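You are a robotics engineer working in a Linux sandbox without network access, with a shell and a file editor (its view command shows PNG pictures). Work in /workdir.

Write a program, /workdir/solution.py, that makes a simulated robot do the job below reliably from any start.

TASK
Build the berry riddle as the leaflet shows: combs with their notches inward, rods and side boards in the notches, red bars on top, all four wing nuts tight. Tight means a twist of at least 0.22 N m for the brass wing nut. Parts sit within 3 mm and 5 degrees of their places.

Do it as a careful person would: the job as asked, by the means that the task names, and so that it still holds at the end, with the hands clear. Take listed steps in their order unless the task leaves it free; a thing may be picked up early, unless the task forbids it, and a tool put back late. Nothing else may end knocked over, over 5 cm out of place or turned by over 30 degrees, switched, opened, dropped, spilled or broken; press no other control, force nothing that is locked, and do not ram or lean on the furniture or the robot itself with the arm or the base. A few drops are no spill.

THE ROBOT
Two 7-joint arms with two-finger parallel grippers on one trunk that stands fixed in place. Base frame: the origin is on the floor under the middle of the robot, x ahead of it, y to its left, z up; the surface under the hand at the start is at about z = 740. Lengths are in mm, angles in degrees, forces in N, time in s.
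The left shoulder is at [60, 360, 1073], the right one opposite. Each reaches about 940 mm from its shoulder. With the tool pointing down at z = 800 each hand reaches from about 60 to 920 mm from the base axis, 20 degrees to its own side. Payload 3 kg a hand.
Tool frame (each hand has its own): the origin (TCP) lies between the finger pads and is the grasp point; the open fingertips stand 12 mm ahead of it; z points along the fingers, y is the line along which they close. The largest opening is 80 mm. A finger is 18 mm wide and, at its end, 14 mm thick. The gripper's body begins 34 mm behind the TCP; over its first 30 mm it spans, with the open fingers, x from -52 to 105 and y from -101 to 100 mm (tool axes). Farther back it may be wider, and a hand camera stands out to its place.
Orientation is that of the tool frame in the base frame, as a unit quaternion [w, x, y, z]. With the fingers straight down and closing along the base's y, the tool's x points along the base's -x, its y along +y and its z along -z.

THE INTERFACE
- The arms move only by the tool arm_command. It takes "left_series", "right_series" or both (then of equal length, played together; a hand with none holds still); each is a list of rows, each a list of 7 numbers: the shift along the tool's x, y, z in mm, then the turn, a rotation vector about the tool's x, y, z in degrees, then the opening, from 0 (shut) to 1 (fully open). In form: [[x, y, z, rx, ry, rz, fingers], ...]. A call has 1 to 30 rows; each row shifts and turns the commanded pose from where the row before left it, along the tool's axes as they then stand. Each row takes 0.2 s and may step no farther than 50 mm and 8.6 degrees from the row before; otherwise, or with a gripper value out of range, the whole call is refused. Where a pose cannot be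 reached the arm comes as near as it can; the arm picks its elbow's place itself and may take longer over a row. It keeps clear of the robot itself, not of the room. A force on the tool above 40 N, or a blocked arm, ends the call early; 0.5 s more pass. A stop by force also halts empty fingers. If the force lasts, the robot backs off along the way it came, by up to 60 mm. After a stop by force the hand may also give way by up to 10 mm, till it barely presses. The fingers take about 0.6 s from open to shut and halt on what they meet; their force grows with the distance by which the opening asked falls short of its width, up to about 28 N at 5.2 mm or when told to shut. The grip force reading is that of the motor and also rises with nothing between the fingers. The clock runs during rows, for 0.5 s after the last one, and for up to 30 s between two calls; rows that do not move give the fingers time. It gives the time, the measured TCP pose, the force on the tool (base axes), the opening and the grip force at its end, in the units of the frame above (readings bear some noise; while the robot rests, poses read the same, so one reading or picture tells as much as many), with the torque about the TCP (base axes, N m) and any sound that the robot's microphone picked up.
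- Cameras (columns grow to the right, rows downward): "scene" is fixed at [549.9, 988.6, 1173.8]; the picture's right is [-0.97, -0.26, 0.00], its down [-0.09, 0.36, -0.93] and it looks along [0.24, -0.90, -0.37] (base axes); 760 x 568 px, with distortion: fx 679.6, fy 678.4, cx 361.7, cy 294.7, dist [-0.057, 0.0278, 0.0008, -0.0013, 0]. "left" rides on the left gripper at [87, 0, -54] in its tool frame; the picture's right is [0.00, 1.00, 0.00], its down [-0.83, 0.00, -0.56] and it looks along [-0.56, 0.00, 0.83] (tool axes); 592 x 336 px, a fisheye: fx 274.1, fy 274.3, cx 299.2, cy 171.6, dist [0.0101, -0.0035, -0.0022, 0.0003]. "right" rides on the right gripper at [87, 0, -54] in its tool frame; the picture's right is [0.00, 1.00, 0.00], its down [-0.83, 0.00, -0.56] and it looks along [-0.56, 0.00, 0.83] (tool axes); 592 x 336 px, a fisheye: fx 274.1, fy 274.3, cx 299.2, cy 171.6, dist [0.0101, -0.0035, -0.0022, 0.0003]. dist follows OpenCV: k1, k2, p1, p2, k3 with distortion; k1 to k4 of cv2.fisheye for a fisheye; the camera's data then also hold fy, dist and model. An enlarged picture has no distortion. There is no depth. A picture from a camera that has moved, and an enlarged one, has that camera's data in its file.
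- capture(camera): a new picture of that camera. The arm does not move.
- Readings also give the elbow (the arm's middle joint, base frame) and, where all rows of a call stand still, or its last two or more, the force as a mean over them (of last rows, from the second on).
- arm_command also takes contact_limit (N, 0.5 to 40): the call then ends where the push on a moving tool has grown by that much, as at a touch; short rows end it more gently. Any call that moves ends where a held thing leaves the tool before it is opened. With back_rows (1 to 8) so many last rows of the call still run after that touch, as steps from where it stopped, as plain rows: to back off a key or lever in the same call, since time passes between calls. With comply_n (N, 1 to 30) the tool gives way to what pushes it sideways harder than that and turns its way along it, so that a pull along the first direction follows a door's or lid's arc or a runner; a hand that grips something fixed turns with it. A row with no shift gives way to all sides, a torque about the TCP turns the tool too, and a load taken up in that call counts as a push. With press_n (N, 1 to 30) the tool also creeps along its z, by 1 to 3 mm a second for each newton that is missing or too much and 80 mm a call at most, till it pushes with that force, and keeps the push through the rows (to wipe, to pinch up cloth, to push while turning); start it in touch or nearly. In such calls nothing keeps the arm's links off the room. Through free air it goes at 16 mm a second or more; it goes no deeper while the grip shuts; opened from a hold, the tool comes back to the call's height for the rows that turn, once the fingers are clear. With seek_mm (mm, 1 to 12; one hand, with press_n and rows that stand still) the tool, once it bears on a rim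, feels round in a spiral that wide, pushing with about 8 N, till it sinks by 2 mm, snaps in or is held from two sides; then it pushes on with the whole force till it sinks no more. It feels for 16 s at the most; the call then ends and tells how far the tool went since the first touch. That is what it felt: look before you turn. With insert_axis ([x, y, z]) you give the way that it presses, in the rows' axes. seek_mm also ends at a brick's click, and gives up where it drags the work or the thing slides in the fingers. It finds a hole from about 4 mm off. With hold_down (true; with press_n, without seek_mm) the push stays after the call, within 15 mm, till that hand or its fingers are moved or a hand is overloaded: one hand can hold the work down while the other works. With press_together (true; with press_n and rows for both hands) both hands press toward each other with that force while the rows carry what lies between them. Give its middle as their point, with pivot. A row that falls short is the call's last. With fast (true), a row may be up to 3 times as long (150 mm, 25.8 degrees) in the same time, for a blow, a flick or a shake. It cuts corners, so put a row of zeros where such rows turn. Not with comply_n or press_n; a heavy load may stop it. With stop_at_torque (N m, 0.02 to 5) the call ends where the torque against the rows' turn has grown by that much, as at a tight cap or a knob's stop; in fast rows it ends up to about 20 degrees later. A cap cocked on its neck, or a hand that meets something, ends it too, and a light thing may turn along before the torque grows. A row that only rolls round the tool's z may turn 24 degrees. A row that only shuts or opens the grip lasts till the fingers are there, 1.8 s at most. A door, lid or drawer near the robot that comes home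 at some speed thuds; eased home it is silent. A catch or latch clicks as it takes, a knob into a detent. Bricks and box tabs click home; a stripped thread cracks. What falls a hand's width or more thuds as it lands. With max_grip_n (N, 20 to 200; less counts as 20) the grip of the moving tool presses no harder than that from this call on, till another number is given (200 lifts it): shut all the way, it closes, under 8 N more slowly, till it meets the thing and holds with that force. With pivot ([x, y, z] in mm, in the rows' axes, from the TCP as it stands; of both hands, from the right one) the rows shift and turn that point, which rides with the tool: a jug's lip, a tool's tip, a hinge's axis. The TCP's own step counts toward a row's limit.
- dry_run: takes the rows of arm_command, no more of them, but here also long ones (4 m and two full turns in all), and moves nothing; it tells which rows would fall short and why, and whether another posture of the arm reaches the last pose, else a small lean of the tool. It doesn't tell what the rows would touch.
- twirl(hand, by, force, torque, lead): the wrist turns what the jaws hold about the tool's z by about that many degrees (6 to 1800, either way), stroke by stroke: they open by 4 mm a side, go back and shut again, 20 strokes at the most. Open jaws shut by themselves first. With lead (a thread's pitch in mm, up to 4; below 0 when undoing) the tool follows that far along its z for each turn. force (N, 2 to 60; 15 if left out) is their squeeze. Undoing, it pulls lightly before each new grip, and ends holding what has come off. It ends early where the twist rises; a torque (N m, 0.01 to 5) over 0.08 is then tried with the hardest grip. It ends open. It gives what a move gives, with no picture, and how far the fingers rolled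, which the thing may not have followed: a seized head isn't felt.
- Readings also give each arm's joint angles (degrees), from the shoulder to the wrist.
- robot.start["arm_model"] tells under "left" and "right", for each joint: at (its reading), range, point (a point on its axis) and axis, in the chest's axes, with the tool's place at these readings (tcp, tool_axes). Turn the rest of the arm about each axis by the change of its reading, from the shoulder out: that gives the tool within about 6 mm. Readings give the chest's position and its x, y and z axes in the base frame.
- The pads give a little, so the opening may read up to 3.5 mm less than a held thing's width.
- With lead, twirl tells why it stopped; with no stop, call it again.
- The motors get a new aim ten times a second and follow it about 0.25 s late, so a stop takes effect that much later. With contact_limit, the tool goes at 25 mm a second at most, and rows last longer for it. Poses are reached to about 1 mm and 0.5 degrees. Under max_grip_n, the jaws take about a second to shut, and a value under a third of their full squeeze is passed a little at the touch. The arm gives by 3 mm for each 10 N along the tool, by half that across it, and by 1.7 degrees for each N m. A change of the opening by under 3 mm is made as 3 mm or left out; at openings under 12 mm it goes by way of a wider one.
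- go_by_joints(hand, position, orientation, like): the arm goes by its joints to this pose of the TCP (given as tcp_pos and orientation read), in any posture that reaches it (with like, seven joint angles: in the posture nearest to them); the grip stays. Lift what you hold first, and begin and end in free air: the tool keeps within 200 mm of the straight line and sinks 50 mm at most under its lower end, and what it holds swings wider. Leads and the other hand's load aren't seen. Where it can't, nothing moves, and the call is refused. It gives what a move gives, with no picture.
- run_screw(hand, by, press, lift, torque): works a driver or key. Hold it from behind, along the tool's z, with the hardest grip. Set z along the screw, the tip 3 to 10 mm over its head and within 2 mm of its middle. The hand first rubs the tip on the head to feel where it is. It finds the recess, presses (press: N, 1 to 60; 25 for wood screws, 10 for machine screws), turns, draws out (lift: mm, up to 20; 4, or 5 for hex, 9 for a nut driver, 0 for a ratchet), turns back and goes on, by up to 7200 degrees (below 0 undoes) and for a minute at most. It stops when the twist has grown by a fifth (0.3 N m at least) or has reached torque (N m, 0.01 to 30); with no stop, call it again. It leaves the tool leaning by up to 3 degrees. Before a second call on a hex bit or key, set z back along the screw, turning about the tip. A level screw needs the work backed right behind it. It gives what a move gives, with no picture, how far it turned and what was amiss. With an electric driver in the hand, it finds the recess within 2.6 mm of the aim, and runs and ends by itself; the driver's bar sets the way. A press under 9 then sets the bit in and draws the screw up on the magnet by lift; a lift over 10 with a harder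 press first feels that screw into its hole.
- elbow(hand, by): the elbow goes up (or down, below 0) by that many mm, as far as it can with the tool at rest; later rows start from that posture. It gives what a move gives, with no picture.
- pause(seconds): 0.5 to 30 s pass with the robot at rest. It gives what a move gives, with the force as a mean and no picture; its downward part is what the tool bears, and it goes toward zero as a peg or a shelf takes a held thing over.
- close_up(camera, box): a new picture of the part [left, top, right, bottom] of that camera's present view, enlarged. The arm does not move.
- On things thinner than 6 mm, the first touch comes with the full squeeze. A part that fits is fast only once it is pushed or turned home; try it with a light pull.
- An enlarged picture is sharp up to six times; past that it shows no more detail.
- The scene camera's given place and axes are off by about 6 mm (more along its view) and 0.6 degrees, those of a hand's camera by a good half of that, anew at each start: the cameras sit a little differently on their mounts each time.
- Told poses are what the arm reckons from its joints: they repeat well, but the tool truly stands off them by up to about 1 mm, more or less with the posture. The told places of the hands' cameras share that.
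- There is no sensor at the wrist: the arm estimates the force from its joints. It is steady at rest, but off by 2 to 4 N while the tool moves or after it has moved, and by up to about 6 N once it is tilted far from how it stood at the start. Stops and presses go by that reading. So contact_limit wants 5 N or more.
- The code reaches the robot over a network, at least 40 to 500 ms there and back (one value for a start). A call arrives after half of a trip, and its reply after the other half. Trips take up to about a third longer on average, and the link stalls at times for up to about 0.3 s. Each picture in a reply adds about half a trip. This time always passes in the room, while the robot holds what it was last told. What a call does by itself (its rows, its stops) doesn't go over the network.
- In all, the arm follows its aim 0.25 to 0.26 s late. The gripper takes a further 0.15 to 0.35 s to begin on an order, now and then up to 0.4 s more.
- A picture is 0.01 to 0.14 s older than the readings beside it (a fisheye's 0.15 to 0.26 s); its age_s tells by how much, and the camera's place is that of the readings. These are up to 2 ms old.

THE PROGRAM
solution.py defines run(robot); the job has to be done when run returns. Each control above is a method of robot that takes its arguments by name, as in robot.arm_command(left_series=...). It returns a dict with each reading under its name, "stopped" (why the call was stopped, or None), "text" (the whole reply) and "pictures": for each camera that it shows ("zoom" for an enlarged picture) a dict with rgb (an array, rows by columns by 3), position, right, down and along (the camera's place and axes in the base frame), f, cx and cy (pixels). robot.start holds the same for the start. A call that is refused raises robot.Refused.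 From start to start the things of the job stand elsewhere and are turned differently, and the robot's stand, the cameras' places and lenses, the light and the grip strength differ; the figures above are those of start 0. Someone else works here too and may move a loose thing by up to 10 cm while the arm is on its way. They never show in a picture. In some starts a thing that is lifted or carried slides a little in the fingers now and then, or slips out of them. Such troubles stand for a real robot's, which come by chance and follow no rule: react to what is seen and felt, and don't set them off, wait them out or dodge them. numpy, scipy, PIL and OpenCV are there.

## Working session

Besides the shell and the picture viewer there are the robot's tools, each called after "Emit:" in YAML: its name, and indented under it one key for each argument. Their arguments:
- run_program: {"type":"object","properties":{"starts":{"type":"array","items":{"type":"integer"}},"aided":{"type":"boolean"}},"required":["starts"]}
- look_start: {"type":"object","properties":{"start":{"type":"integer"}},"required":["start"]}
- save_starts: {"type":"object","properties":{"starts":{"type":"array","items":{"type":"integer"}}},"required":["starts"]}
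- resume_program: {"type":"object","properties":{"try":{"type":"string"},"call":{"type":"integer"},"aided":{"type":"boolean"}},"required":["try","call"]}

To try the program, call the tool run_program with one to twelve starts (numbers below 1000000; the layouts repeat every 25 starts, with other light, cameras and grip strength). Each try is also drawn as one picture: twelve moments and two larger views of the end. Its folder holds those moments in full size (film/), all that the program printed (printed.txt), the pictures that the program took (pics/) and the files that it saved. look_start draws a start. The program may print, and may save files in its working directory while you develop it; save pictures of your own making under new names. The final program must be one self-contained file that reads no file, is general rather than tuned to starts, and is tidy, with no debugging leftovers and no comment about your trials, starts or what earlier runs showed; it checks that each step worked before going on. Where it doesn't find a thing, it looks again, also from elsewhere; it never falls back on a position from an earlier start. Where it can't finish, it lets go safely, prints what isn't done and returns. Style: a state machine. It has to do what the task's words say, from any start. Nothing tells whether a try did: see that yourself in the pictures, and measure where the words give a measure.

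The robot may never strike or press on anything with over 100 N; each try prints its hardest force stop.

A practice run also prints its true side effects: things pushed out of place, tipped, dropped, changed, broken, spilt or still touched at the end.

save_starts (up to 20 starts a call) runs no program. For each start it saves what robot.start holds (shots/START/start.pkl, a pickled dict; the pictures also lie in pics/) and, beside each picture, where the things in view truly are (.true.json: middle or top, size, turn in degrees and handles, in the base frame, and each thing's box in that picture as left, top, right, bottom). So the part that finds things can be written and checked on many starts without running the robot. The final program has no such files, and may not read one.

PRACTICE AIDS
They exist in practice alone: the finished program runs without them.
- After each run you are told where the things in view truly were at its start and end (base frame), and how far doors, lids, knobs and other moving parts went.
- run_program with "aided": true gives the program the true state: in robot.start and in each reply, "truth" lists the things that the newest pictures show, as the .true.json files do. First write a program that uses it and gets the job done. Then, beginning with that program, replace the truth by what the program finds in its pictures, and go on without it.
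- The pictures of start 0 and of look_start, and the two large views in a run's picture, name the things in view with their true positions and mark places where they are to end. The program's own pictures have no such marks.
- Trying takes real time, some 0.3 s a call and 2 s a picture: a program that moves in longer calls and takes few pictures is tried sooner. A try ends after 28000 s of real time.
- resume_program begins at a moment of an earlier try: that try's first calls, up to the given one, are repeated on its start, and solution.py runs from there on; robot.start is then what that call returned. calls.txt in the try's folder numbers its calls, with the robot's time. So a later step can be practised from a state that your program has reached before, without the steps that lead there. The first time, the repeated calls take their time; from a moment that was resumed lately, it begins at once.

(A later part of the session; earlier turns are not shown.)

View /tmp/a.png

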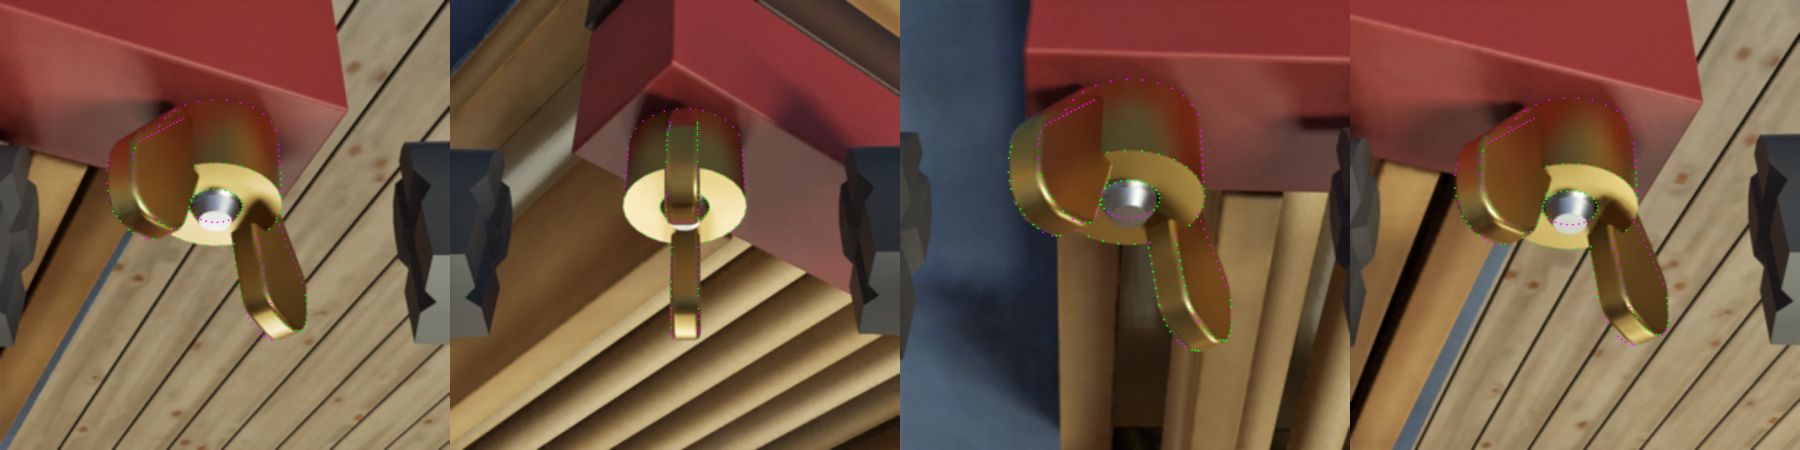

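```bash
cd /workdir && ls && ls src dev runs && wc -l src/*
```

```text
__pycache__
dev
pics
py
runs
shots
solution.py
src
start0
dev:
__pycache__
brief.sh
build.sh
debug.py
dims.py
ed.py
exp1.py
h.py
lib.py
measure0.py
mont.py
plansim.py
r.py
show.py
v.py

runs:
003_start3
004_start3
005_start3
006_start3
007_start3
008_start3
009_start3
010_start3
011_start3
012_start0
012_start12
012_start13
012_start16
012_start4
013_start3
014_start0
014_start3
015_start0
016_start0
017_start0
018_start0
019_start0
020_start1
021_start2
022_start2
023_start2

src:
00_head.py
10_geometry.py
20_shapes.py
30_vision.py
40_survey.py
50_arm.py
60_plan.py
70_states.py
   13 src/00_head.py
  112 src/10_geometry.py
  199 src/20_shapes.py
  236 src/30_vision.py
  202 src/40_survey.py
  192 src/50_arm.py
  321 src/60_plan.py
  547 src/70_states.py
 1822 total
```

```bash
cd /workdir && cat src/00_head.py src/10_geometry.py src/20_shapes.py
```

```text
"""Builds the berry riddle."""
import dataclasses
import enum
import functools
import itertools
import math

import cv2
import numpy as np
from scipy import ndimage
from scipy.spatial.transform import Rotation


# ---------------------------------------------------------------- geometry

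X, Y, Z = np.eye(3)


def frame(position=(0, 0, 0), turn=None):
    """A rigid pose as a 4 x 4 matrix."""
    pose = np.eye(4)
    pose[:3, 3] = position
    if turn is not None:
        pose[:3, :3] = turn
    return pose


def rotation(vector):
    """The matrix of a rotation vector in degrees."""
    return cv2.Rodrigues(np.radians(np.array(vector, float)))[0]


def rotation_vector(turn):
    return Rotation.from_matrix(turn[:3, :3]).as_rotvec(degrees=True)


def shift(x=0.0, y=0.0, z=0.0):
    return frame((x, y, z))


def spin(x=0.0, y=0.0, z=0.0):
    return frame(turn=rotation((x, y, z)))


def offset(six):
    """A pose from three shifts and a rotation vector."""
    return frame(six[:3], rotation(six[3:]))


def difference(a, b):
    """Shift and rotation vector that lead from pose a to pose b, in the axes of a."""
    step = inverse(a) @ b
    return np.r_[step[:3, 3], rotation_vector(step)]


def inverse(pose):
    return frame(-pose[:3, :3].T @ pose[:3, 3], pose[:3, :3].T)


def apply(pose, points):
    return np.asarray(points, float) @ pose[:3, :3].T + pose[:3, 3]


def flat_pose(x, y, z, yaw):
    return frame((x, y, z), rotation((0, 0, yaw)))


def yaw_of(pose):
    return math.degrees(math.atan2(pose[1, 0], pose[0, 0]))


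def tilt_of(pose):
    return math.degrees(math.acos(np.clip(pose[2, 2], -1, 1)))


def wrap(angle, period=360.0):
    return (angle + period / 2) % period - period / 2


def unit(vector):
    vector = np.asarray(vector, float)
    return vector / np.maximum(np.linalg.norm(vector, axis=-1, keepdims=True), 1e-9)


def distance(a, b):
    """Distance between the origins of two poses."""
    return float(np.linalg.norm(a[:3, 3] - b[:3, 3]))


def box(x0, x1, y0, y1, z0, z1):
    return np.array([[min(x0, x1), min(y0, y1), min(z0, z1)], [max(x0, x1), max(y0, y1), max(z0, z1)]], float)


def corners(boxes):
    """The eight corners of a box, or of each of several."""
    boxes = np.reshape(boxes, (-1, 2, 3))
    return np.concatenate([boxes[:, ends, [0, 1, 2]] for ends in itertools.product((0, 1), repeat=3)])


def skin(boxes, spacing):
    """Points on the outer faces of a set of boxes."""
    points = []
    for low, high in boxes:
        lines = [np.linspace(a, b, 1 + math.ceil((b - a) / spacing)) for a, b in zip(low, high)]
        points.append(np.stack(np.meshgrid(*lines), -1).reshape(-1, 3))
    points = np.unique(np.concatenate(points).round(2), axis=0)
    return points[box_distance(points, boxes) > -0.1]


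def rays_blocked(eye, points, boxes):
    """Which of the sight lines from the eye to the points pass through a box."""
    step = points - eye
    step = 1 / np.where(np.abs(step) < 1e-9, 1e-9, step)[:, None]
    low, high = (boxes[:, 0] - eye) * step, (boxes[:, 1] - eye) * step
    enter, leave = np.minimum(low, high).max(2), np.maximum(low, high).min(2)
    return ((enter < leave) & (enter < 1) & (leave > 0)).any(1)


def box_distance(points, boxes):
    """Distance from each point to the nearest box, below zero inside one."""
    x, y, z = (np.maximum(boxes[:, 0, i, None] - points[:, i], points[:, i] - boxes[:, 1, i, None]) for i in range(3))
    outside = np.sqrt(np.maximum(x, 0) ** 2 + np.maximum(y, 0) ** 2 + np.maximum(z, 0) ** 2)
    return (outside + np.minimum(np.maximum(np.maximum(x, y), z), 0)).min(0)


# ---------------------------------------------------------------- the parts
# Each part's frame lies in the middle of its underside (a rod's on its axis), x along it, z up.

TABLE_Z, RACK_HEIGHT = 740.0, 12.0
BASE_TOP, STUD_TOP = 32.0, 90.0
STUD_X, STUD_Y, STUD_RADIUS = 118.0, 83.0, 3.0
STUD_PLACES = [(STUD_X * s, STUD_Y * t) for s in (-1, 1) for t in (-1, 1)]
COMB_HEIGHT, BAR_HEIGHT, HOLE_RADIUS = 20.0, 26.0, 4.0
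NOTCH_FLOOR, NOTCH_BACK = 8.0, -6.0
ROD_NOTCHES = [17.0 * i for i in range(-3, 4)]
BOARD_NOTCHES = [-66.0, 66.0]
ROD_NOTCH_HALF, BOARD_NOTCH_HALF = 6.5, 4.5
ROD_HALF, ROD_RADIUS = 123.5, 6.0
BOARD_HEIGHT, TENON_HEIGHT = 38.0, 12.0
HUB_RADIUS, HUB_HEIGHT, BORE_RADIUS = 8.25, 10.0, 3.3


class Shape:
    """The edges that a camera sees of a part, and the boxes that fill it."""

    def __init__(self, name, colour, spacing, creases=True):
        self.name, self.colour, self.spacing, self.creases = name, colour, spacing, creases
        self.edges = np.zeros((0, 4, 3))   # point, tangent and the normals of the two faces
        self.rounds = np.zeros((0, 7))     # point on a cylinder's axis, the axis, the radius
        self.boxes = np.zeros((0, 2, 3))
        self.cores = np.zeros((0, 2, 3))   # what hides the part's own edges

    def skin(self):
        return skin(self.boxes, 6.0)

    def along(self, a, b):
        a, b = np.array(a, float), np.array(b, float)
        count = max(2, round(np.linalg.norm(b - a) / self.spacing))
        return a + np.outer((np.arange(count) + 1) / (count + 1), b - a), unit(b - a)

    def add_edges(self, *columns):
        self.edges = np.concatenate([self.edges, np.stack(np.broadcast_arrays(*columns), axis=1)])

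    def line(self, a, b, face, other_face):
        self.add_edges(*self.along(a, b), unit(face), unit(other_face))

    def ring(self, centre, face, radius, inner=False, count=28):
        angle = np.linspace(0, 2 * np.pi, count, endpoint=False)
        u = unit(np.cross(face, Y + 0.1 * X))
        out = np.outer(np.cos(angle), u) + np.outer(np.sin(angle), np.cross(face, u))
        self.add_edges(centre + radius * out, np.cross(face, out), face, face if inner else out)

    def cylinder(self, a, b, radius):
        points, axis = self.along(a, b)
        self.rounds = np.concatenate([self.rounds, [[*p, *axis, radius] for p in points]])

    def solid(self, block, core=None):
        self.boxes = np.concatenate([self.boxes, [block]])
        core = block + [[0.35], [-0.35]] if core is None else core
        self.cores = np.concatenate([self.cores, [core]])

    def block_edges(self, block, skip=()):
        """The twelve edges of a box, but for those between the pairs of faces in skip."""
        for i, j, k in ((0, 1, 2), (0, 2, 1), (1, 2, 0)):
            for side_i in (0, 1):
                for side_j in (0, 1):
                    if "-+"[side_i] + "xyz"[i] + "-+"[side_j] + "xyz"[j] in skip:
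                        continue
                    ends = block.copy()
                    ends[:, i], ends[:, j] = block[side_i, i], block[side_j, j]
                    self.line(*ends, np.eye(3)[i] * (2 * side_i - 1), np.eye(3)[j] * (2 * side_j - 1))

    def outline(self, eye):
        """Points and tangents of the edges that face the eye, and for those on the outline the way out."""
        points, tangents, face, other = self.edges.transpose(1, 0, 2)
        sight = unit(eye - points)
        a, b = (face * sight).sum(1), (other * sight).sum(1)
        outward = (face + other) * (np.minimum(a, b) < 0)[:, None]
        keep = np.maximum(a, b) > 0.08 if self.creases else a * b < 0
        found = [(points[keep], tangents[keep], outward[keep])]
        centres, axes, radius = self.rounds[:, :3], self.rounds[:, 3:6], self.rounds[:, 6:]
        to_eye = eye - centres
        to_eye -= axes * (to_eye * axes).sum(1, keepdims=True)
        cos = np.minimum(radius / np.maximum(np.linalg.norm(to_eye, axis=1, keepdims=True), 1e-6), 1)
        for side in (-1, 1):
            out = unit(to_eye) * cos + side * np.cross(axes, unit(to_eye)) * np.sqrt(1 - cos ** 2)
            keep = cos[:, 0] < 0.7
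            found.append(((centres + radius * out)[keep], axes[keep], out[keep]))
        points, tangents, outward = (np.concatenate(column) for column in zip(*found))
        seen = ~rays_blocked(eye, points, self.cores)
        return points[seen], tangents[seen], outward[seen]


def make_studs(places, name="stud", colour=None, spacing=0.7):
    shape = Shape(name, colour, spacing)
    for x, y in places:
        shape.cylinder((x, y, BASE_TOP + 2), (x, y, STUD_TOP - 1), STUD_RADIUS)
        shape.ring((x, y, STUD_TOP), Z, 2.0, inner=True)
        shape.solid(box(x - 3, x + 3, y - 3, y + 3, BASE_TOP, STUD_TOP),
                    box(x - 1.8, x + 1.8, y - 1.8, y + 1.8, BASE_TOP, STUD_TOP - 1.5))
    return shape


def make_base():
    shape = make_studs(STUD_PLACES, "base", "wood", 3.0)
    shape.block_edges(box(-130, 130, -96, 96, 4, BASE_TOP))
    for s in (-1, 1):
        shape.solid(box(106 * s, 130 * s, -96, 96, 0, BASE_TOP))
        shape.solid(box(-107, 107, 82 * s, 96 * s, 0, BASE_TOP))
        shape.line((106 * s, -82, BASE_TOP), (106 * s, 82, BASE_TOP), Z, -s * X)
        shape.line((-106, 82 * s, BASE_TOP), (106, 82 * s, BASE_TOP), Z, -s * Y)
    shape.solid(box(-128, 128, -94, 94, 0, 3))
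    return shape


def make_bar():
    shape = Shape("bar", "red", 2.0)
    shape.solid(box(-96, 96, -12, 12, 0, BAR_HEIGHT))
    shape.block_edges(shape.boxes[0])
    for s in (-1, 1):
        shape.ring((STUD_Y * s, 0, BAR_HEIGHT), Z, HOLE_RADIUS, inner=True)
    return shape


def make_comb():
    """The notches open toward +y."""
    shape = Shape("comb", "brown", 2.0)
    top = COMB_HEIGHT
    shape.block_edges(box(-96, 96, -12, 12, 0, top), skip=("+y+z",))
    shape.solid(box(-96, 96, -12, 12, 0, NOTCH_FLOOR))
    shape.solid(box(-96, 96, -12, NOTCH_BACK, 0, top))
    notches = sorted([(x - ROD_NOTCH_HALF, x + ROD_NOTCH_HALF) for x in ROD_NOTCHES]
                     + [(x - BOARD_NOTCH_HALF, x + BOARD_NOTCH_HALF) for x in BOARD_NOTCHES])
    for a, b in notches:
        shape.line((a, NOTCH_BACK, top), (b, NOTCH_BACK, top), Z, Y)
        shape.line((a, 12, NOTCH_FLOOR), (b, 12, NOTCH_FLOOR), Z, Y)
        shape.line((a, NOTCH_BACK, top), (a, 12, top), Z, X)
        shape.line((b, NOTCH_BACK, top), (b, 12, top), Z, -X)
    for a, b in np.reshape([-96, *np.ravel(notches), 96], (-1, 2)):
        shape.solid(box(a, b, -12, 12, 0, top))
        shape.line((a, 12, top), (b, 12, top), Z, Y)
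    for s in (-1, 1):
        shape.ring((STUD_Y * s, 0, top), Z, HOLE_RADIUS, inner=True)
    return shape


def make_rod():
    shape = Shape("rod", "wood", 1.5, creases=False)
    shape.cylinder((1 - ROD_HALF, 0, 0), (ROD_HALF - 1, 0, 0), ROD_RADIUS)
    shape.solid(box(-ROD_HALF, ROD_HALF, -6, 6, -6, 6), box(-123, 123, -3.8, 3.8, -3.8, 3.8))
    for s in (-1, 1):
        shape.ring((ROD_HALF * s, 0, 0), s * X, ROD_RADIUS - 1.2, count=56)
    return shape


def make_board():
    shape = Shape("board", "wood", 1.5)
    profile = [(ROD_HALF, 0), (ROD_HALF, TENON_HEIGHT), (105.25, TENON_HEIGHT), (105.25, BOARD_HEIGHT)]
    profile += [(-x, z) for x, z in profile[::-1]]
    corners = np.array([(x, 0, z) for x, z in profile], float)
    faces = [unit(np.cross(Y, b - a)) for a, b in zip(corners, np.roll(corners, -1, 0))]
    for i, face in enumerate(faces):
        for s in (-1, 1):
            shape.line(corners[i] + 4 * s * Y, corners[(i + 1) % len(corners)] + 4 * s * Y, face, s * Y)
        if np.cross(faces[i - 1], face) @ Y < -0.5:
            for _ in range(3):
                shape.line(corners[i] - 4 * Y, corners[i] + 4 * Y, faces[i - 1], face)
    shape.solid(box(-ROD_HALF, ROD_HALF, -4, 4, 0, TENON_HEIGHT))
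    shape.solid(box(-105.25, 105.25, -4, 4, 0, BOARD_HEIGHT))
    return shape


def make_nut():
    shape = Shape("nut", "brass", 1.0)
    shape.ring((0, 0, HUB_HEIGHT), Z, HUB_RADIUS)
    shape.ring((0, 0, HUB_HEIGHT), Z, BORE_RADIUS, inner=True)
    shape.ring((0, 0, 0), -Z, HUB_RADIUS)
    shape.cylinder((0, 0, 0), (0, 0, HUB_HEIGHT), HUB_RADIUS)
    shape.solid(box(-8.2, 8.2, -8.2, 8.2, 0, HUB_HEIGHT), box(-5.6, 5.6, -5.6, 5.6, 0.3, HUB_HEIGHT - 0.3))
    for s in (-1, 1):
        wing = [(9, 3), (17.6, 13), (17.9, 16), (16.6, 19), (14, 20), (11, 20), (8.5, 18.5), (6, 11)]
        for (xa, za), (xb, zb) in zip(wing, wing[1:]):
            for t in (-1, 1):
                shape.line((xa * s, 1.8 * t, za), (xb * s, 1.8 * t, zb), ((zb - za) * s, 0, xa - xb), t * Y)
        shape.solid(box(6 * s, 18 * s, -2, 2, 3, 20), box(9 * s, 16 * s, -1.6, 1.6, 12, 18.3))
        shape.solid(box(6 * s, 12 * s, -2, 2, 3, 12), box(7 * s, 11.5 * s, -1.6, 1.6, 6.6, 12))
    return shape


def finger_boxes(gap):
    """In the tool's frame."""
    blocks = np.array([box(-9, 9, 0, 14.2, -7, 12.2), box(-9, 9, 6, 17.5, -11, -7), box(-9, 9, 8, 20.5, -15, -11),
                       box(-11, 11, 11, 27, -34, -15)]) + gap / 2 * Y
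    return np.concatenate([blocks, blocks[:, ::-1] * -Y + blocks * (X + Z)])


# The gripper's body and the camera, in the tool's frame.
HAND = np.array([box(-23, 23, -101, 101, -62, -34), box(-35, 35, -103, 103, -140, -62), box(-52, -20, -18, 18, -95, -46),
                 box(30, 72, -6, 6, -95, -58), box(68, 106, -14, 14, -82, -36)])
BASE, BAR, COMB, ROD, BOARD, NUT = make_base(), make_bar(), make_comb(), make_rod(), make_board(), make_nut()
STUD = make_studs([(0, 0)])
```

```bash
cd /workdir && cat src/30_vision.py src/40_survey.py
```

```text
# ---------------------------------------------------------------- fitting shapes to pictures

TABLE_TINT = np.array([-2.8, -11.0])


class View:
    """An enlarged (pinhole) picture, with the correction of its camera's told place."""

    def __init__(self, picture, corrections, hand, screens=()):
        u, _, vt = np.linalg.svd(np.c_[picture["right"], picture["down"], picture["along"]])
        self.told = frame(picture["position"], u @ vt)
        self.corrections, self.hand, self.screens = corrections, hand, list(screens)
        self.f, self.centre = picture["f"], np.array([picture["cx"], picture["cy"]]) - 0.5
        self.rgb = np.ascontiguousarray(picture["rgb"], np.uint8)
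        self.size = np.array(self.rgb.shape[1::-1])
        self.lab = cv2.cvtColor(cv2.GaussianBlur(self.rgb.astype(np.float32) / 255, (0, 0), 0.7), cv2.COLOR_RGB2Lab)

    @property
    def pose(self):
        return self.told @ self.corrections[self.hand]

    def colours(self):
        """The pixels of each of the colours on the table, balanced by the table's own blue."""
        light, tint = self.lab[..., 0], self.lab[..., 1:]
        blue = (tint[..., 0] < 3) & (tint[..., 1] < 1) & (light > 15)
        if blue.mean() > 0.1:
            cast = np.median(tint[blue], axis=0) - TABLE_TINT
            tint = tint - cast * np.minimum(light / np.median(light[blue]), 1)[..., None] * 0.8
        a, b = tint[..., 0], tint[..., 1]
        hue, chroma = np.degrees(np.arctan2(b, a)), np.hypot(a, b)
        return {"table": (b < -1.5) & (a < 5),
                "brass": (b > 3) & (hue > 60),
                "wood": (hue > 66) & (hue < 112) & (chroma > 15),
                "brown": (hue > 20) & (hue < 75) & (a > 1.5) & (chroma < 28) & (light < 58),
                "red": (np.abs(hue) < 43) & (a > 20),
                "white": (chroma < 20) & (b > 0) & (light > 55)}

    def project(self, points, camera=None):
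        """Pixels and depths of points."""
        local = apply(inverse(self.pose if camera is None else camera), points)
        depth = np.maximum(local[:, 2], 1e-3)
        return self.centre + self.f * local[:, :2] / depth[:, None], local[:, 2]

    def sees(self, points, others=(), border=4):
        pixels, depth = self.project(points)
        seen = (depth > 12) & ((pixels > border) & (pixels < self.size - 1 - border)).all(1)
        for boxes, pose in [*others, *self.screens]:
            if seen.any():
                back = inverse(pose)
                eye, local = apply(back, self.pose[:3, 3]), apply(back, points[seen])
                if rays_blocked(eye, local, np.array([[boxes[:, 0].min(0), boxes[:, 1].max(0)]])).any():
                    seen[seen] = ~rays_blocked(eye, local, boxes)
        return seen


def sample(image, pixels):
    flat = pixels.reshape(len(pixels), -1, 2).astype(np.float32)
    values = cv2.remap(image, flat, None, cv2.INTER_LINEAR, borderMode=cv2.BORDER_REPLICATE)
    return values.reshape(pixels.shape[:-1] + image.shape[2:])


class Scan:
    """How strong the picture's edges are across each visible edge point of a shape."""

    def __init__(self, view, shape, pose, others):
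        self.view, self.shape = view, shape
        points, tangents, outward = shape.outline(apply(inverse(pose), view.pose[:3, 3]))
        seen = view.sees(apply(pose, points), others)
        points, tangents, outward = points[seen], tangents[seen], outward[seen]
        pixels, _ = view.project(apply(pose, points))
        along = view.project(apply(pose, points + 0.1 * tangents))[0] - pixels
        away = view.project(apply(pose, points + 0.1 * outward))[0] - pixels
        normals = unit(along)[:, ::-1] * [1, -1]
        normals *= np.where((normals * away).sum(1) < 0, -1, 1)[:, None]
        cells = np.c_[pixels // 2.5, np.round(np.abs(normals[:, 0]) * 2)]
        keep = np.unique(cells, axis=0, return_index=True)[1] if len(cells) else np.zeros(0, int)
        rim = keep[outward[keep].any(1)]
        if len(rim):  # A crease that runs right beside the outline cannot be told from it.
            apart = pixels[keep, None] - pixels[rim]
            beside = ((np.abs((apart * normals[rim]).sum(2)) < 3) & (np.linalg.norm(apart, axis=2) < 25)
                      & (np.abs(normals[keep] @ normals[rim].T) > 0.99))
            keep = keep[outward[keep].any(1) | ~beside.any(1)]
        self.points, self.pixels, self.normals = points[keep], pixels[keep], normals[keep]
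        self.on_outline = outward[keep].any(1)

    def moved(self, pose, camera=None):
        """How far each point lies across its edge, in pixels, with the shape at this pose."""
        return ((self.view.project(apply(pose, self.points), camera)[0] - self.pixels) * self.normals).sum(1)

    def slopes(self, pose):
        return np.stack([(self.moved(pose @ offset(step)) - self.moved(pose)) / 0.02 for step in 0.02 * np.eye(6)], 1)

    def strengths(self, reach):
        """Colour change at each whole pixel from -reach to reach across the edges."""
        across = np.arange(-reach - 1, reach + 2)[None, :, None, None] * self.normals[:, None, None]
        along = np.array([-1.5, 0, 1.5])[None, None, :, None] * (self.normals[:, ::-1] * [1, -1])[:, None, None]
        colours = sample(self.view.lab, self.pixels[:, None, None] + across + along).mean(2)
        return np.linalg.norm((colours[:, 2:] - colours[:, :-2]) * [0.6, 1, 1], axis=2)

    def trust(self, reach):
        """An edge of the outline counts for little unless the part's colour lies within it."""
        if self.shape is BASE or not self.shape.colour:
            return np.ones((len(self.pixels), 2 * reach + 1), np.float32)
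        within = self.pixels[:, None] + (np.arange(-reach, reach + 1) - 2.0)[None, :, None] * self.normals[:, None]
        share = sample(self.view.colours[self.shape.colour].view(np.uint8) * 255, within) / 255
        return np.where(self.on_outline[:, None], 0.25 + 0.75 * share, 1.0).astype(np.float32)

    def peaks(self, reach):
        """The place and the weight of the likeliest edge within reach of each point."""
        strength = self.strengths(reach + 1)
        left, middle, right = strength[:, :-2], strength[:, 1:-1], strength[:, 2:]
        place = np.arange(-reach, reach + 1) + 0.5 * (right - left) / np.maximum(2 * middle - left - right, 1e-3)
        clear = ((middle >= left) & (middle > right) & (middle > 1.5)) * middle ** 2 / (middle ** 2 + 25) * self.trust(reach)
        best = np.argmax(clear * np.sqrt(middle) * np.exp(-np.clip(place / reach, -9, 9) ** 2), axis=1)
        rows = np.arange(len(best))
        return np.clip(place[rows, best], -reach - 1, reach + 1), clear[rows, best]


@dataclasses.dataclass
class Fit:
    pose: np.ndarray
    support: float = 0.0   # the share of the visible edge points that the pictures bear out
    points: int = 0        # and their number


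def scans_of(views, shape, pose, others):
    return [scan for scan in (Scan(view, shape, pose, others) for view in views) if len(scan.points)]


def search(views, shape, pose, reach, others=()):
    """The pose within reach (mm and degrees, in the shape's axes) whose edges lie best on the pictures'."""
    scans = scans_of(views, shape, pose, others)
    if not scans:
        return pose
    slopes = [scan.slopes(pose) * reach for scan in scans]
    half = int(np.clip(np.percentile(np.abs(np.concatenate(slopes)).sum(1), 90), 5, 70))
    strength = np.concatenate([scan.strengths(half) for scan in scans])
    strength *= strength >= ndimage.maximum_filter1d(strength, 3, axis=1)
    strength = strength ** 2 / (strength ** 2 + 64) * np.concatenate([scan.trust(half) for scan in scans])
    slopes, random = np.concatenate(slopes), np.random.default_rng(0)
    # The few points that tell of some direction (the ends of a rod, say) count for more.
    weights = (slopes @ np.linalg.inv(slopes.T @ slopes + 100 * np.eye(6)) * slopes).sum(1)
    weights = np.minimum(weights / max(weights.mean(), 1e-9), 12) + 0.5
    chance = np.minimum(300 * weights / weights.sum(), 1)
    thin = random.random(len(chance)) < chance
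    strength, slopes, weights = strength[thin], slopes[thin].astype(np.float32), (weights / chance)[thin]
    rows, weights = np.arange(len(slopes), dtype=np.int32) * (2 * half + 1), np.float32(weights / weights.sum())
    trials = random.uniform(-1, 1, (2500, 6))
    trials[0] = 0
    for width in (0.12, 0.06, 0.03, 0.015):
        blur = np.maximum(0.9, 0.7 * width * np.linalg.norm(slopes, axis=1))[:, None]
        score = strength.copy()
        for step in range(1, min(half, int(2 * np.percentile(blur, 90)) + 1) + 1):
            fade = np.exp(-0.5 * (step / blur) ** 2)
            score[:, step:] = np.maximum(score[:, step:], strength[:, :-step] * fade)
            score[:, :-step] = np.maximum(score[:, :-step], strength[:, step:] * fade)
        score[:, [0, -1]] = score.mean(1, keepdims=True)
        places = np.clip(trials.astype(np.float32) @ slopes.T + half + 0.5, 0, 2 * half).astype(np.int32)
        total = score.ravel()[places + rows] @ weights - 0.004 * (trials ** 2 * (np.array(reach) > 0)).sum(1)
        best = trials[np.argsort(-total)[:30]]
        leaps = np.repeat(best[:5], 100, 0)
        leaps[np.arange(500), random.integers(0, 6, 500) * (np.arange(500) % 2)] = random.uniform(-1, 1, 500)
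        trials = np.concatenate([best, leaps, np.repeat(best, 30, 0) + random.normal(0, width, (900, 6))])
    return pose @ offset(best[0] * reach)


def robust(misses, scale):
    return 1 / (1 + (misses / scale) ** 2) ** 2


def refine(views, shape, pose, prior, sigma, others=()):
    """Least squares on the nearest edges; sigma tells how far the pose may stray from the prior.

    A seventh unknown takes up the fraction of a pixel by which blur widens or narrows the outline.
    """
    stiffness = 1 / np.maximum(np.r_[sigma, 0.5], 1e-4) ** 2
    result = Fit(pose)
    for reach, scale in ((4, 2.5), (3, 1.5), (2, 1.0)):
        scans = scans_of(views, shape, pose, others)
        if not scans:
            return Fit(pose)
        slopes = np.concatenate([np.c_[scan.slopes(pose), scan.on_outline] for scan in scans])
        places, weights = (np.concatenate(column) for column in zip(*(scan.peaks(reach) for scan in scans)))
        strayed, step = np.r_[-difference(pose, prior), 0], np.zeros(7)
        for _ in range(5):
            weighted = slopes.T * weights * robust(places - slopes @ step, scale)
            step = np.linalg.solve(weighted @ slopes + np.diag(stiffness), weighted @ places - stiffness * strayed)
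        pose = pose @ offset(step[:6])
        hits = (np.abs(places - slopes @ step) < 1.2) & (weights > 0.2)
        result = Fit(pose, float(hits.mean()), int(hits.sum()))
    return result


def fit(views, shape, guess, reach, sigma=None, others=()):
    """Refines the guess, and the best pose that a search round it gives; the better of the two."""
    reach = np.array(reach, float)
    near, far = (refine(views, shape, pose, guess, reach if sigma is None else sigma, others)
                 for pose in (guess, search(views, shape, guess, reach, others)))
    return near if near.support > far.support and near.points > 0.8 * far.points else far


def calibrate_camera(views, shape, start, fits):
    """Finds how a hand's camera truly sits, from a thing on the table seen with the hand turned several ways.

    The unknowns are the camera's correction, the thing's place and a small error of the arm in each view.
    It gives the thing's pose and the largest of those errors.
    """
    corrections, hand = views[0].corrections, views[0].hand
    sigma = np.r_[[5] * 3, [0.7] * 3, 100, 100, 0.5, 100, ([0.25] * 3 + [0.03] * 3) * len(views)]
    values = np.r_[difference(np.eye(4), corrections[hand]), np.zeros(len(sigma) - 6)]

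    def poses(values, index):
        return (shift(*values[6:9]) @ start @ spin(z=values[9]),
                views[index].told @ offset(values[10 + 6 * index:][:6]) @ offset(values[:6]))

    in_camera = [inverse(view.pose) @ found.pose for view, found in zip(views, fits)]
    for reach, scales in ((3, (30, 10, 4, 2)), (3, (2, 1.5)), (2, (1, 1))):
        scans = [Scan(view, shape, view.pose @ pose, ()) for view, pose in zip(views, in_camera)]
        peaks = [scan.peaks(reach) for scan in scans]
        for scale in scales:
            information, pull = np.diag(1 / sigma ** 2), -values / sigma ** 2
            for index, (scan, (places, weights)) in enumerate(zip(scans, peaks)):
                now = scan.moved(*poses(values, index))
                used = np.r_[:10, 10 + 6 * index + np.arange(6)]
                slopes = np.stack([(scan.moved(*poses(values + step, index)) - now) / 0.01
                                   for step in 0.01 * np.eye(len(values))[used]], 1)
                weighted = slopes.T * weights * robust(places - now, scale)
                information[np.ix_(used, used)] += weighted @ slopes
                pull[used] += weighted @ (places - now)
            values = values + np.linalg.solve(information, pull)
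        in_camera = [inverse(camera) @ pose for pose, camera in (poses(values, index) for index in range(len(views)))]
    corrections[hand] = offset(values[:6])
    return poses(values, 0)[0], np.abs(values[10:].reshape(-1, 6)[:, :3]).max()


# ---------------------------------------------------------------- finding the parts on the table

CELL = 2.0
GRID = np.stack(np.meshgrid(np.arange(440, 1100, CELL), np.arange(-760, 760, CELL), [TABLE_Z], indexing="ij"), -1)[:, :, 0]
CLUTTER_HEIGHT = 16.0

# The height of the top, and the rectangles (weight, length, width) that add up to that top and to its surround.
LOOKS = {
    BASE: (32, [(1, 258, 190), (-1, 216, 168)], [(1, 300, 232), (-1, 272, 204), (1, 190, 130)]),
    BAR: (26, [(1, 190, 22)], [(1, 222, 46), (-1, 198, 30)]),
    COMB: (20, [(1, 190, 22)], [(1, 222, 46), (-1, 198, 30)]),
    BOARD: (26, [(1, 214, 6)], [(1, 286, 50), (-1, 254, 26)]),
    ROD: (14, [(1, 238, 6)], [(1, 282, 38), (-1, 254, 18)]),
    NUT: (12, [(1, 30, 6), (1, 14, 14)], [(1, 58, 42), (-1, 46, 26)]),
}
SEARCH_REACH = {BASE: [12, 12, 4, 0.7, 0.7, 3], BAR: [14, 10, 0, 0, 0, 3], COMB: [14, 10, 0, 0, 0, 3],
                BOARD: [20, 14, 0, 0, 0, 3], ROD: [12, 7, 7, 0, 2, 2], NUT: [6, 6, 0, 0, 0, 25]}


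class Part:
    def __init__(self, shape, pose):
        self.shape, self.pose = shape, pose

    @property
    def solid(self):
        return self.shape.boxes, self.pose

    @property
    def points(self):
        return apply(self.pose, self.shape.skin)


def joined(parts):
    """Parts that sit squarely on the first of them, as one shape in its frame."""
    shape = Shape("riddle", None, 0)
    for part in parts:
        place = inverse(parts[0].pose) @ part.pose
        place[:3, :3] = place[:3, :3].round()
        edges, rounds = part.shape.edges[::2 if part.shape is BASE else 3] @ place[:3, :3].T, part.shape.rounds[::6]
        shape.add_edges(edges[:, 0] + place[:3, 3], *edges[:, 1:].transpose(1, 0, 2))
        shape.rounds = np.r_[shape.rounds, np.c_[apply(place, rounds[:, :3]), rounds[:, 3:6] @ place[:3, :3].T, rounds[:, 6]]]
        shape.cores = np.r_[shape.cores, np.sort(apply(place, part.shape.cores), axis=1)]
    return shape


def cells(points):
    """Where points lie on the grid."""
    index = np.round((points[..., :2] - GRID[0, 0, :2]) / CELL).astype(int)
    return tuple(np.clip(index, 0, np.array(GRID.shape[:2]) - 1).T)


def laid_level(shape, pose):
    """The pose lying level on the table, or a rod's on the rack; None where it is far from that."""
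    heights = TABLE_Z + ROD_RADIUS + np.array([0, RACK_HEIGHT]) if shape is ROD else [TABLE_Z]
    z = min(heights, key=lambda height: abs(height - pose[2, 3]))
    level = abs(pose[2, 0]) < 0.03 if shape is ROD else tilt_of(pose) < 5
    return flat_pose(*pose[:2, 3], z, yaw_of(pose)) if level and abs(z - pose[2, 3]) < 3 else None


def upright(shape, pose):
    """A rod's pose without its roll."""
    if shape is not ROD:
        return pose
    across = unit(np.cross(Z, pose[:3, 0]))
    return frame(pose[:3, 3], np.c_[pose[:3, 0], across, np.cross(pose[:3, 0], across)])


def locate(views, shape, guess, reach, others):
    """Fits a part that lies somewhere; one picture tells little of its height, so it is taken to lie level if it may."""
    found = fit(views, shape, guess, reach, others=others)
    level = laid_level(shape, found.pose)
    if level is not None:
        laid = refine(views, shape, level, level, [reach[0], reach[1], 0.03, 0, 0, reach[5]], others)
        if laid.support > found.support - 0.12:
            return laid
    return Fit(upright(shape, found.pose), found.support, found.points)


def from_above(view, image, height=0.0):
    """An image of the view, laid on the grid at a height over the table."""
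    pixels, depth = view.project(GRID.reshape(-1, 3) + height * Z)
    pixels[depth < 20] = -9
    return cv2.remap(image.astype(np.float32), pixels.reshape(*GRID.shape[:2], 2).astype(np.float32), None, cv2.INTER_LINEAR)


def cover(view, solids, margin):
    """The pixels that these solids cover."""
    mask = np.zeros(view.rgb.shape[:2], np.uint8)
    for boxes, pose in solids:
        for block in boxes:
            pixels, depth = view.project(apply(pose, corners(block + [[-margin], [margin]])))
            if depth.min() > 5:
                cv2.fillConvexPoly(mask, cv2.convexHull(np.clip(pixels, -9999, 9999).round().astype(np.int32)), 1)
    return mask > 0


def colour_share(views, colour, solid, others):
    """How much of what the views would show of a solid has a colour; None where they show too little of it."""
    hits = total = 0
    for view in views:
        boxes, pose = solid
        mask = cover(view, [(boxes[boxes[:, 1, 2] > 3], pose)], -0.5) & ~cover(view, others + view.screens, 0.5)
        hits, total = hits + view.colours[colour][mask].sum(), total + mask.sum()
    return hits / total if total > 60 else None


def hull_of_largest(mask):
    hull = np.zeros(mask.shape, np.uint8)
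    labels, count = ndimage.label(mask)
    if count:
        largest = labels == 1 + np.argmax(np.bincount(labels.ravel())[1:])
        cv2.fillConvexPoly(hull, cv2.convexHull(cv2.findNonZero(largest.astype(np.uint8))), 1)
    return hull > 0


class Survey:
    """What a set of views from above tells of the table."""

    def __init__(self, views):
        self.views = views
        self.bare = np.any([from_above(view, view.colours["table"]) > 0.5 for view in views], axis=0)
        white = np.any([from_above(view, view.colours["white"] & ~cover(view, view.screens, 4)) > 0.5 for view in views], axis=0)
        self.table = hull_of_largest(ndimage.binary_closing(ndimage.binary_opening(self.bare, iterations=2), iterations=3))
        self.inner = ndimage.binary_erosion(self.table, iterations=5)
        behind = GRID[..., 0] > GRID[self.table, 0].min() + 100
        self.leaflet = hull_of_largest(ndimage.binary_opening(white & ~self.bare & behind, iterations=2))

    def clutter(self, known):
        """The cells on which something stands that is none of the known parts: the rods' rack, say."""
        solids = [part.solid for part in known]
        strange = np.any([from_above(view, ~view.colours["table"] & ~cover(view, solids + view.screens, 3.0), CLUTTER_HEIGHT) > 0.5
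                          for view in self.views], axis=0)
        strange = ndimage.binary_opening(strange & self.inner & ~self.bare & ~self.leaflet, np.ones((4, 4)))
        return ndimage.binary_closing(strange, np.ones((13, 13)))

    def candidates(self, view, shape, known):
        """Places where one view shows a patch of the shape's size and colour, as (score, pose)."""
        height, inside, around = LOOKS[shape]
        valid = from_above(view, ~cover(view, view.screens + [part.solid for part in known], 1.0), height)
        valid *= from_above(view, np.ones(view.rgb.shape[:2]), height) > 0.99
        shown = from_above(view, view.colours[shape.colour], height) * valid * (self.table & ~self.leaflet)
        patches = ndimage.binary_opening(shown > 0.5, np.ones((3, 3))) | (shape is BOARD) & (shown > 0.5)
        area = sum(weight * length * width for weight, length, width in inside) / CELL ** 2
        if patches.sum() < 0.3 * area:
            return []
        centre, radius = cv2.minEnclosingCircle(cv2.findNonZero(patches.astype(np.uint8)))
        half, both, found = int(radius) + 20, np.dstack([shown, valid]), []
        for yaw in np.arange(0, 180, 15.0 if shape is NUT else 2.5 if shape in (ROD, BOARD) else 4.0):
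            c, s = math.cos(math.radians(yaw)), math.sin(math.radians(yaw))
            turn = np.array([[s, c], [c, -s]])
            to_grid = np.c_[turn, centre - turn @ [half, half]]
            turned = cv2.warpAffine(both, to_grid, (2 * half, 2 * half), flags=cv2.INTER_LINEAR | cv2.WARP_INVERSE_MAP)
            top, rim = (sum(weight * cv2.boxFilter(turned, -1, (int(length / CELL), int(width / CELL)), normalize=False)
                            for weight, length, width in rectangles) for rectangles in (inside, around))
            score = top[..., 0] / (0.5 * np.maximum(top[..., 1], 0.5 * area) + 0.5 * area)
            score -= (4 if shape is NUT else 1) * (rim[..., 0] + 2) / (rim[..., 1] + 2)
            for row, column in np.argwhere((score > 0.4) & (score >= cv2.dilate(score, np.ones((9, 21))))):
                j, i = to_grid @ [column, row, 1]
                z = TABLE_Z + (12 if shape is ROD else 0)
                found.append((score[row, column], flat_pose(*(GRID[0, 0, :2] + CELL * np.array([i, j])), z, yaw)))
        return found

    def match(self, shape, guess, known):
        """The shape fitted near a guess, and a score for it."""
        others = [part.solid for part in known]
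        ways = (0, 180) if shape is COMB else (0,)
        best = max((locate(self.views, shape, guess @ spin(z=way), SEARCH_REACH[shape], others) for way in ways),
                   key=lambda found: found.support)
        share = colour_share(self.views, shape.colour, (shape.cores, best.pose), others) or 0.0
        return best.support * min(1.0, share / 0.6) * self.inner[cells(best.pose[:3, 3])], best.pose

    def find(self, wanted, known):
        """Finds so many more parts of each shape, besides the known ones."""
        found = []
        for group in ((BASE,), (BAR,), (COMB,), (BOARD, ROD), (NUT,)):
            shapes = [shape for shape in group if wanted.get(shape)]
            matches = []
            for shape in shapes:
                tried = []
                places = [place for view in self.views for place in self.candidates(view, shape, known + found)]
                for _, guess in sorted(places, key=lambda place: -place[0]):
                    if len(tried) < 4 + sum(2 * wanted[s] for s in shapes) and not any(alike(guess, pose) for pose in tried):
                        tried.append(guess)
                        matches.append((*self.match(shape, guess, known + found), shape))
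            for score, pose, shape in sorted(matches, key=lambda match: -match[0]):
                part = Part(shape, pose)
                if (score > 0.5 and sum(other.shape is shape for other in found) < wanted[shape]
                        and not any(overlap(part, other) for other in known + found)):
                    found.append(part)
        return found


def alike(a, b):
    along, across = np.abs(difference(a, b)[:2])
    return along < 25 and across < 14 and (abs(wrap(yaw_of(a) - yaw_of(b), 180)) < 9 or along < 10)


def overlap(a, b):
    """Whether two parts would fill the same room."""
    if {a.shape, b.shape} <= {ROD, BOARD} and alike(a.pose, b.pose):
        return True
    return (box_distance(apply(inverse(b.pose) @ a.pose, a.shape.skin), b.shape.boxes) < -2.5).mean() > 0.04
```

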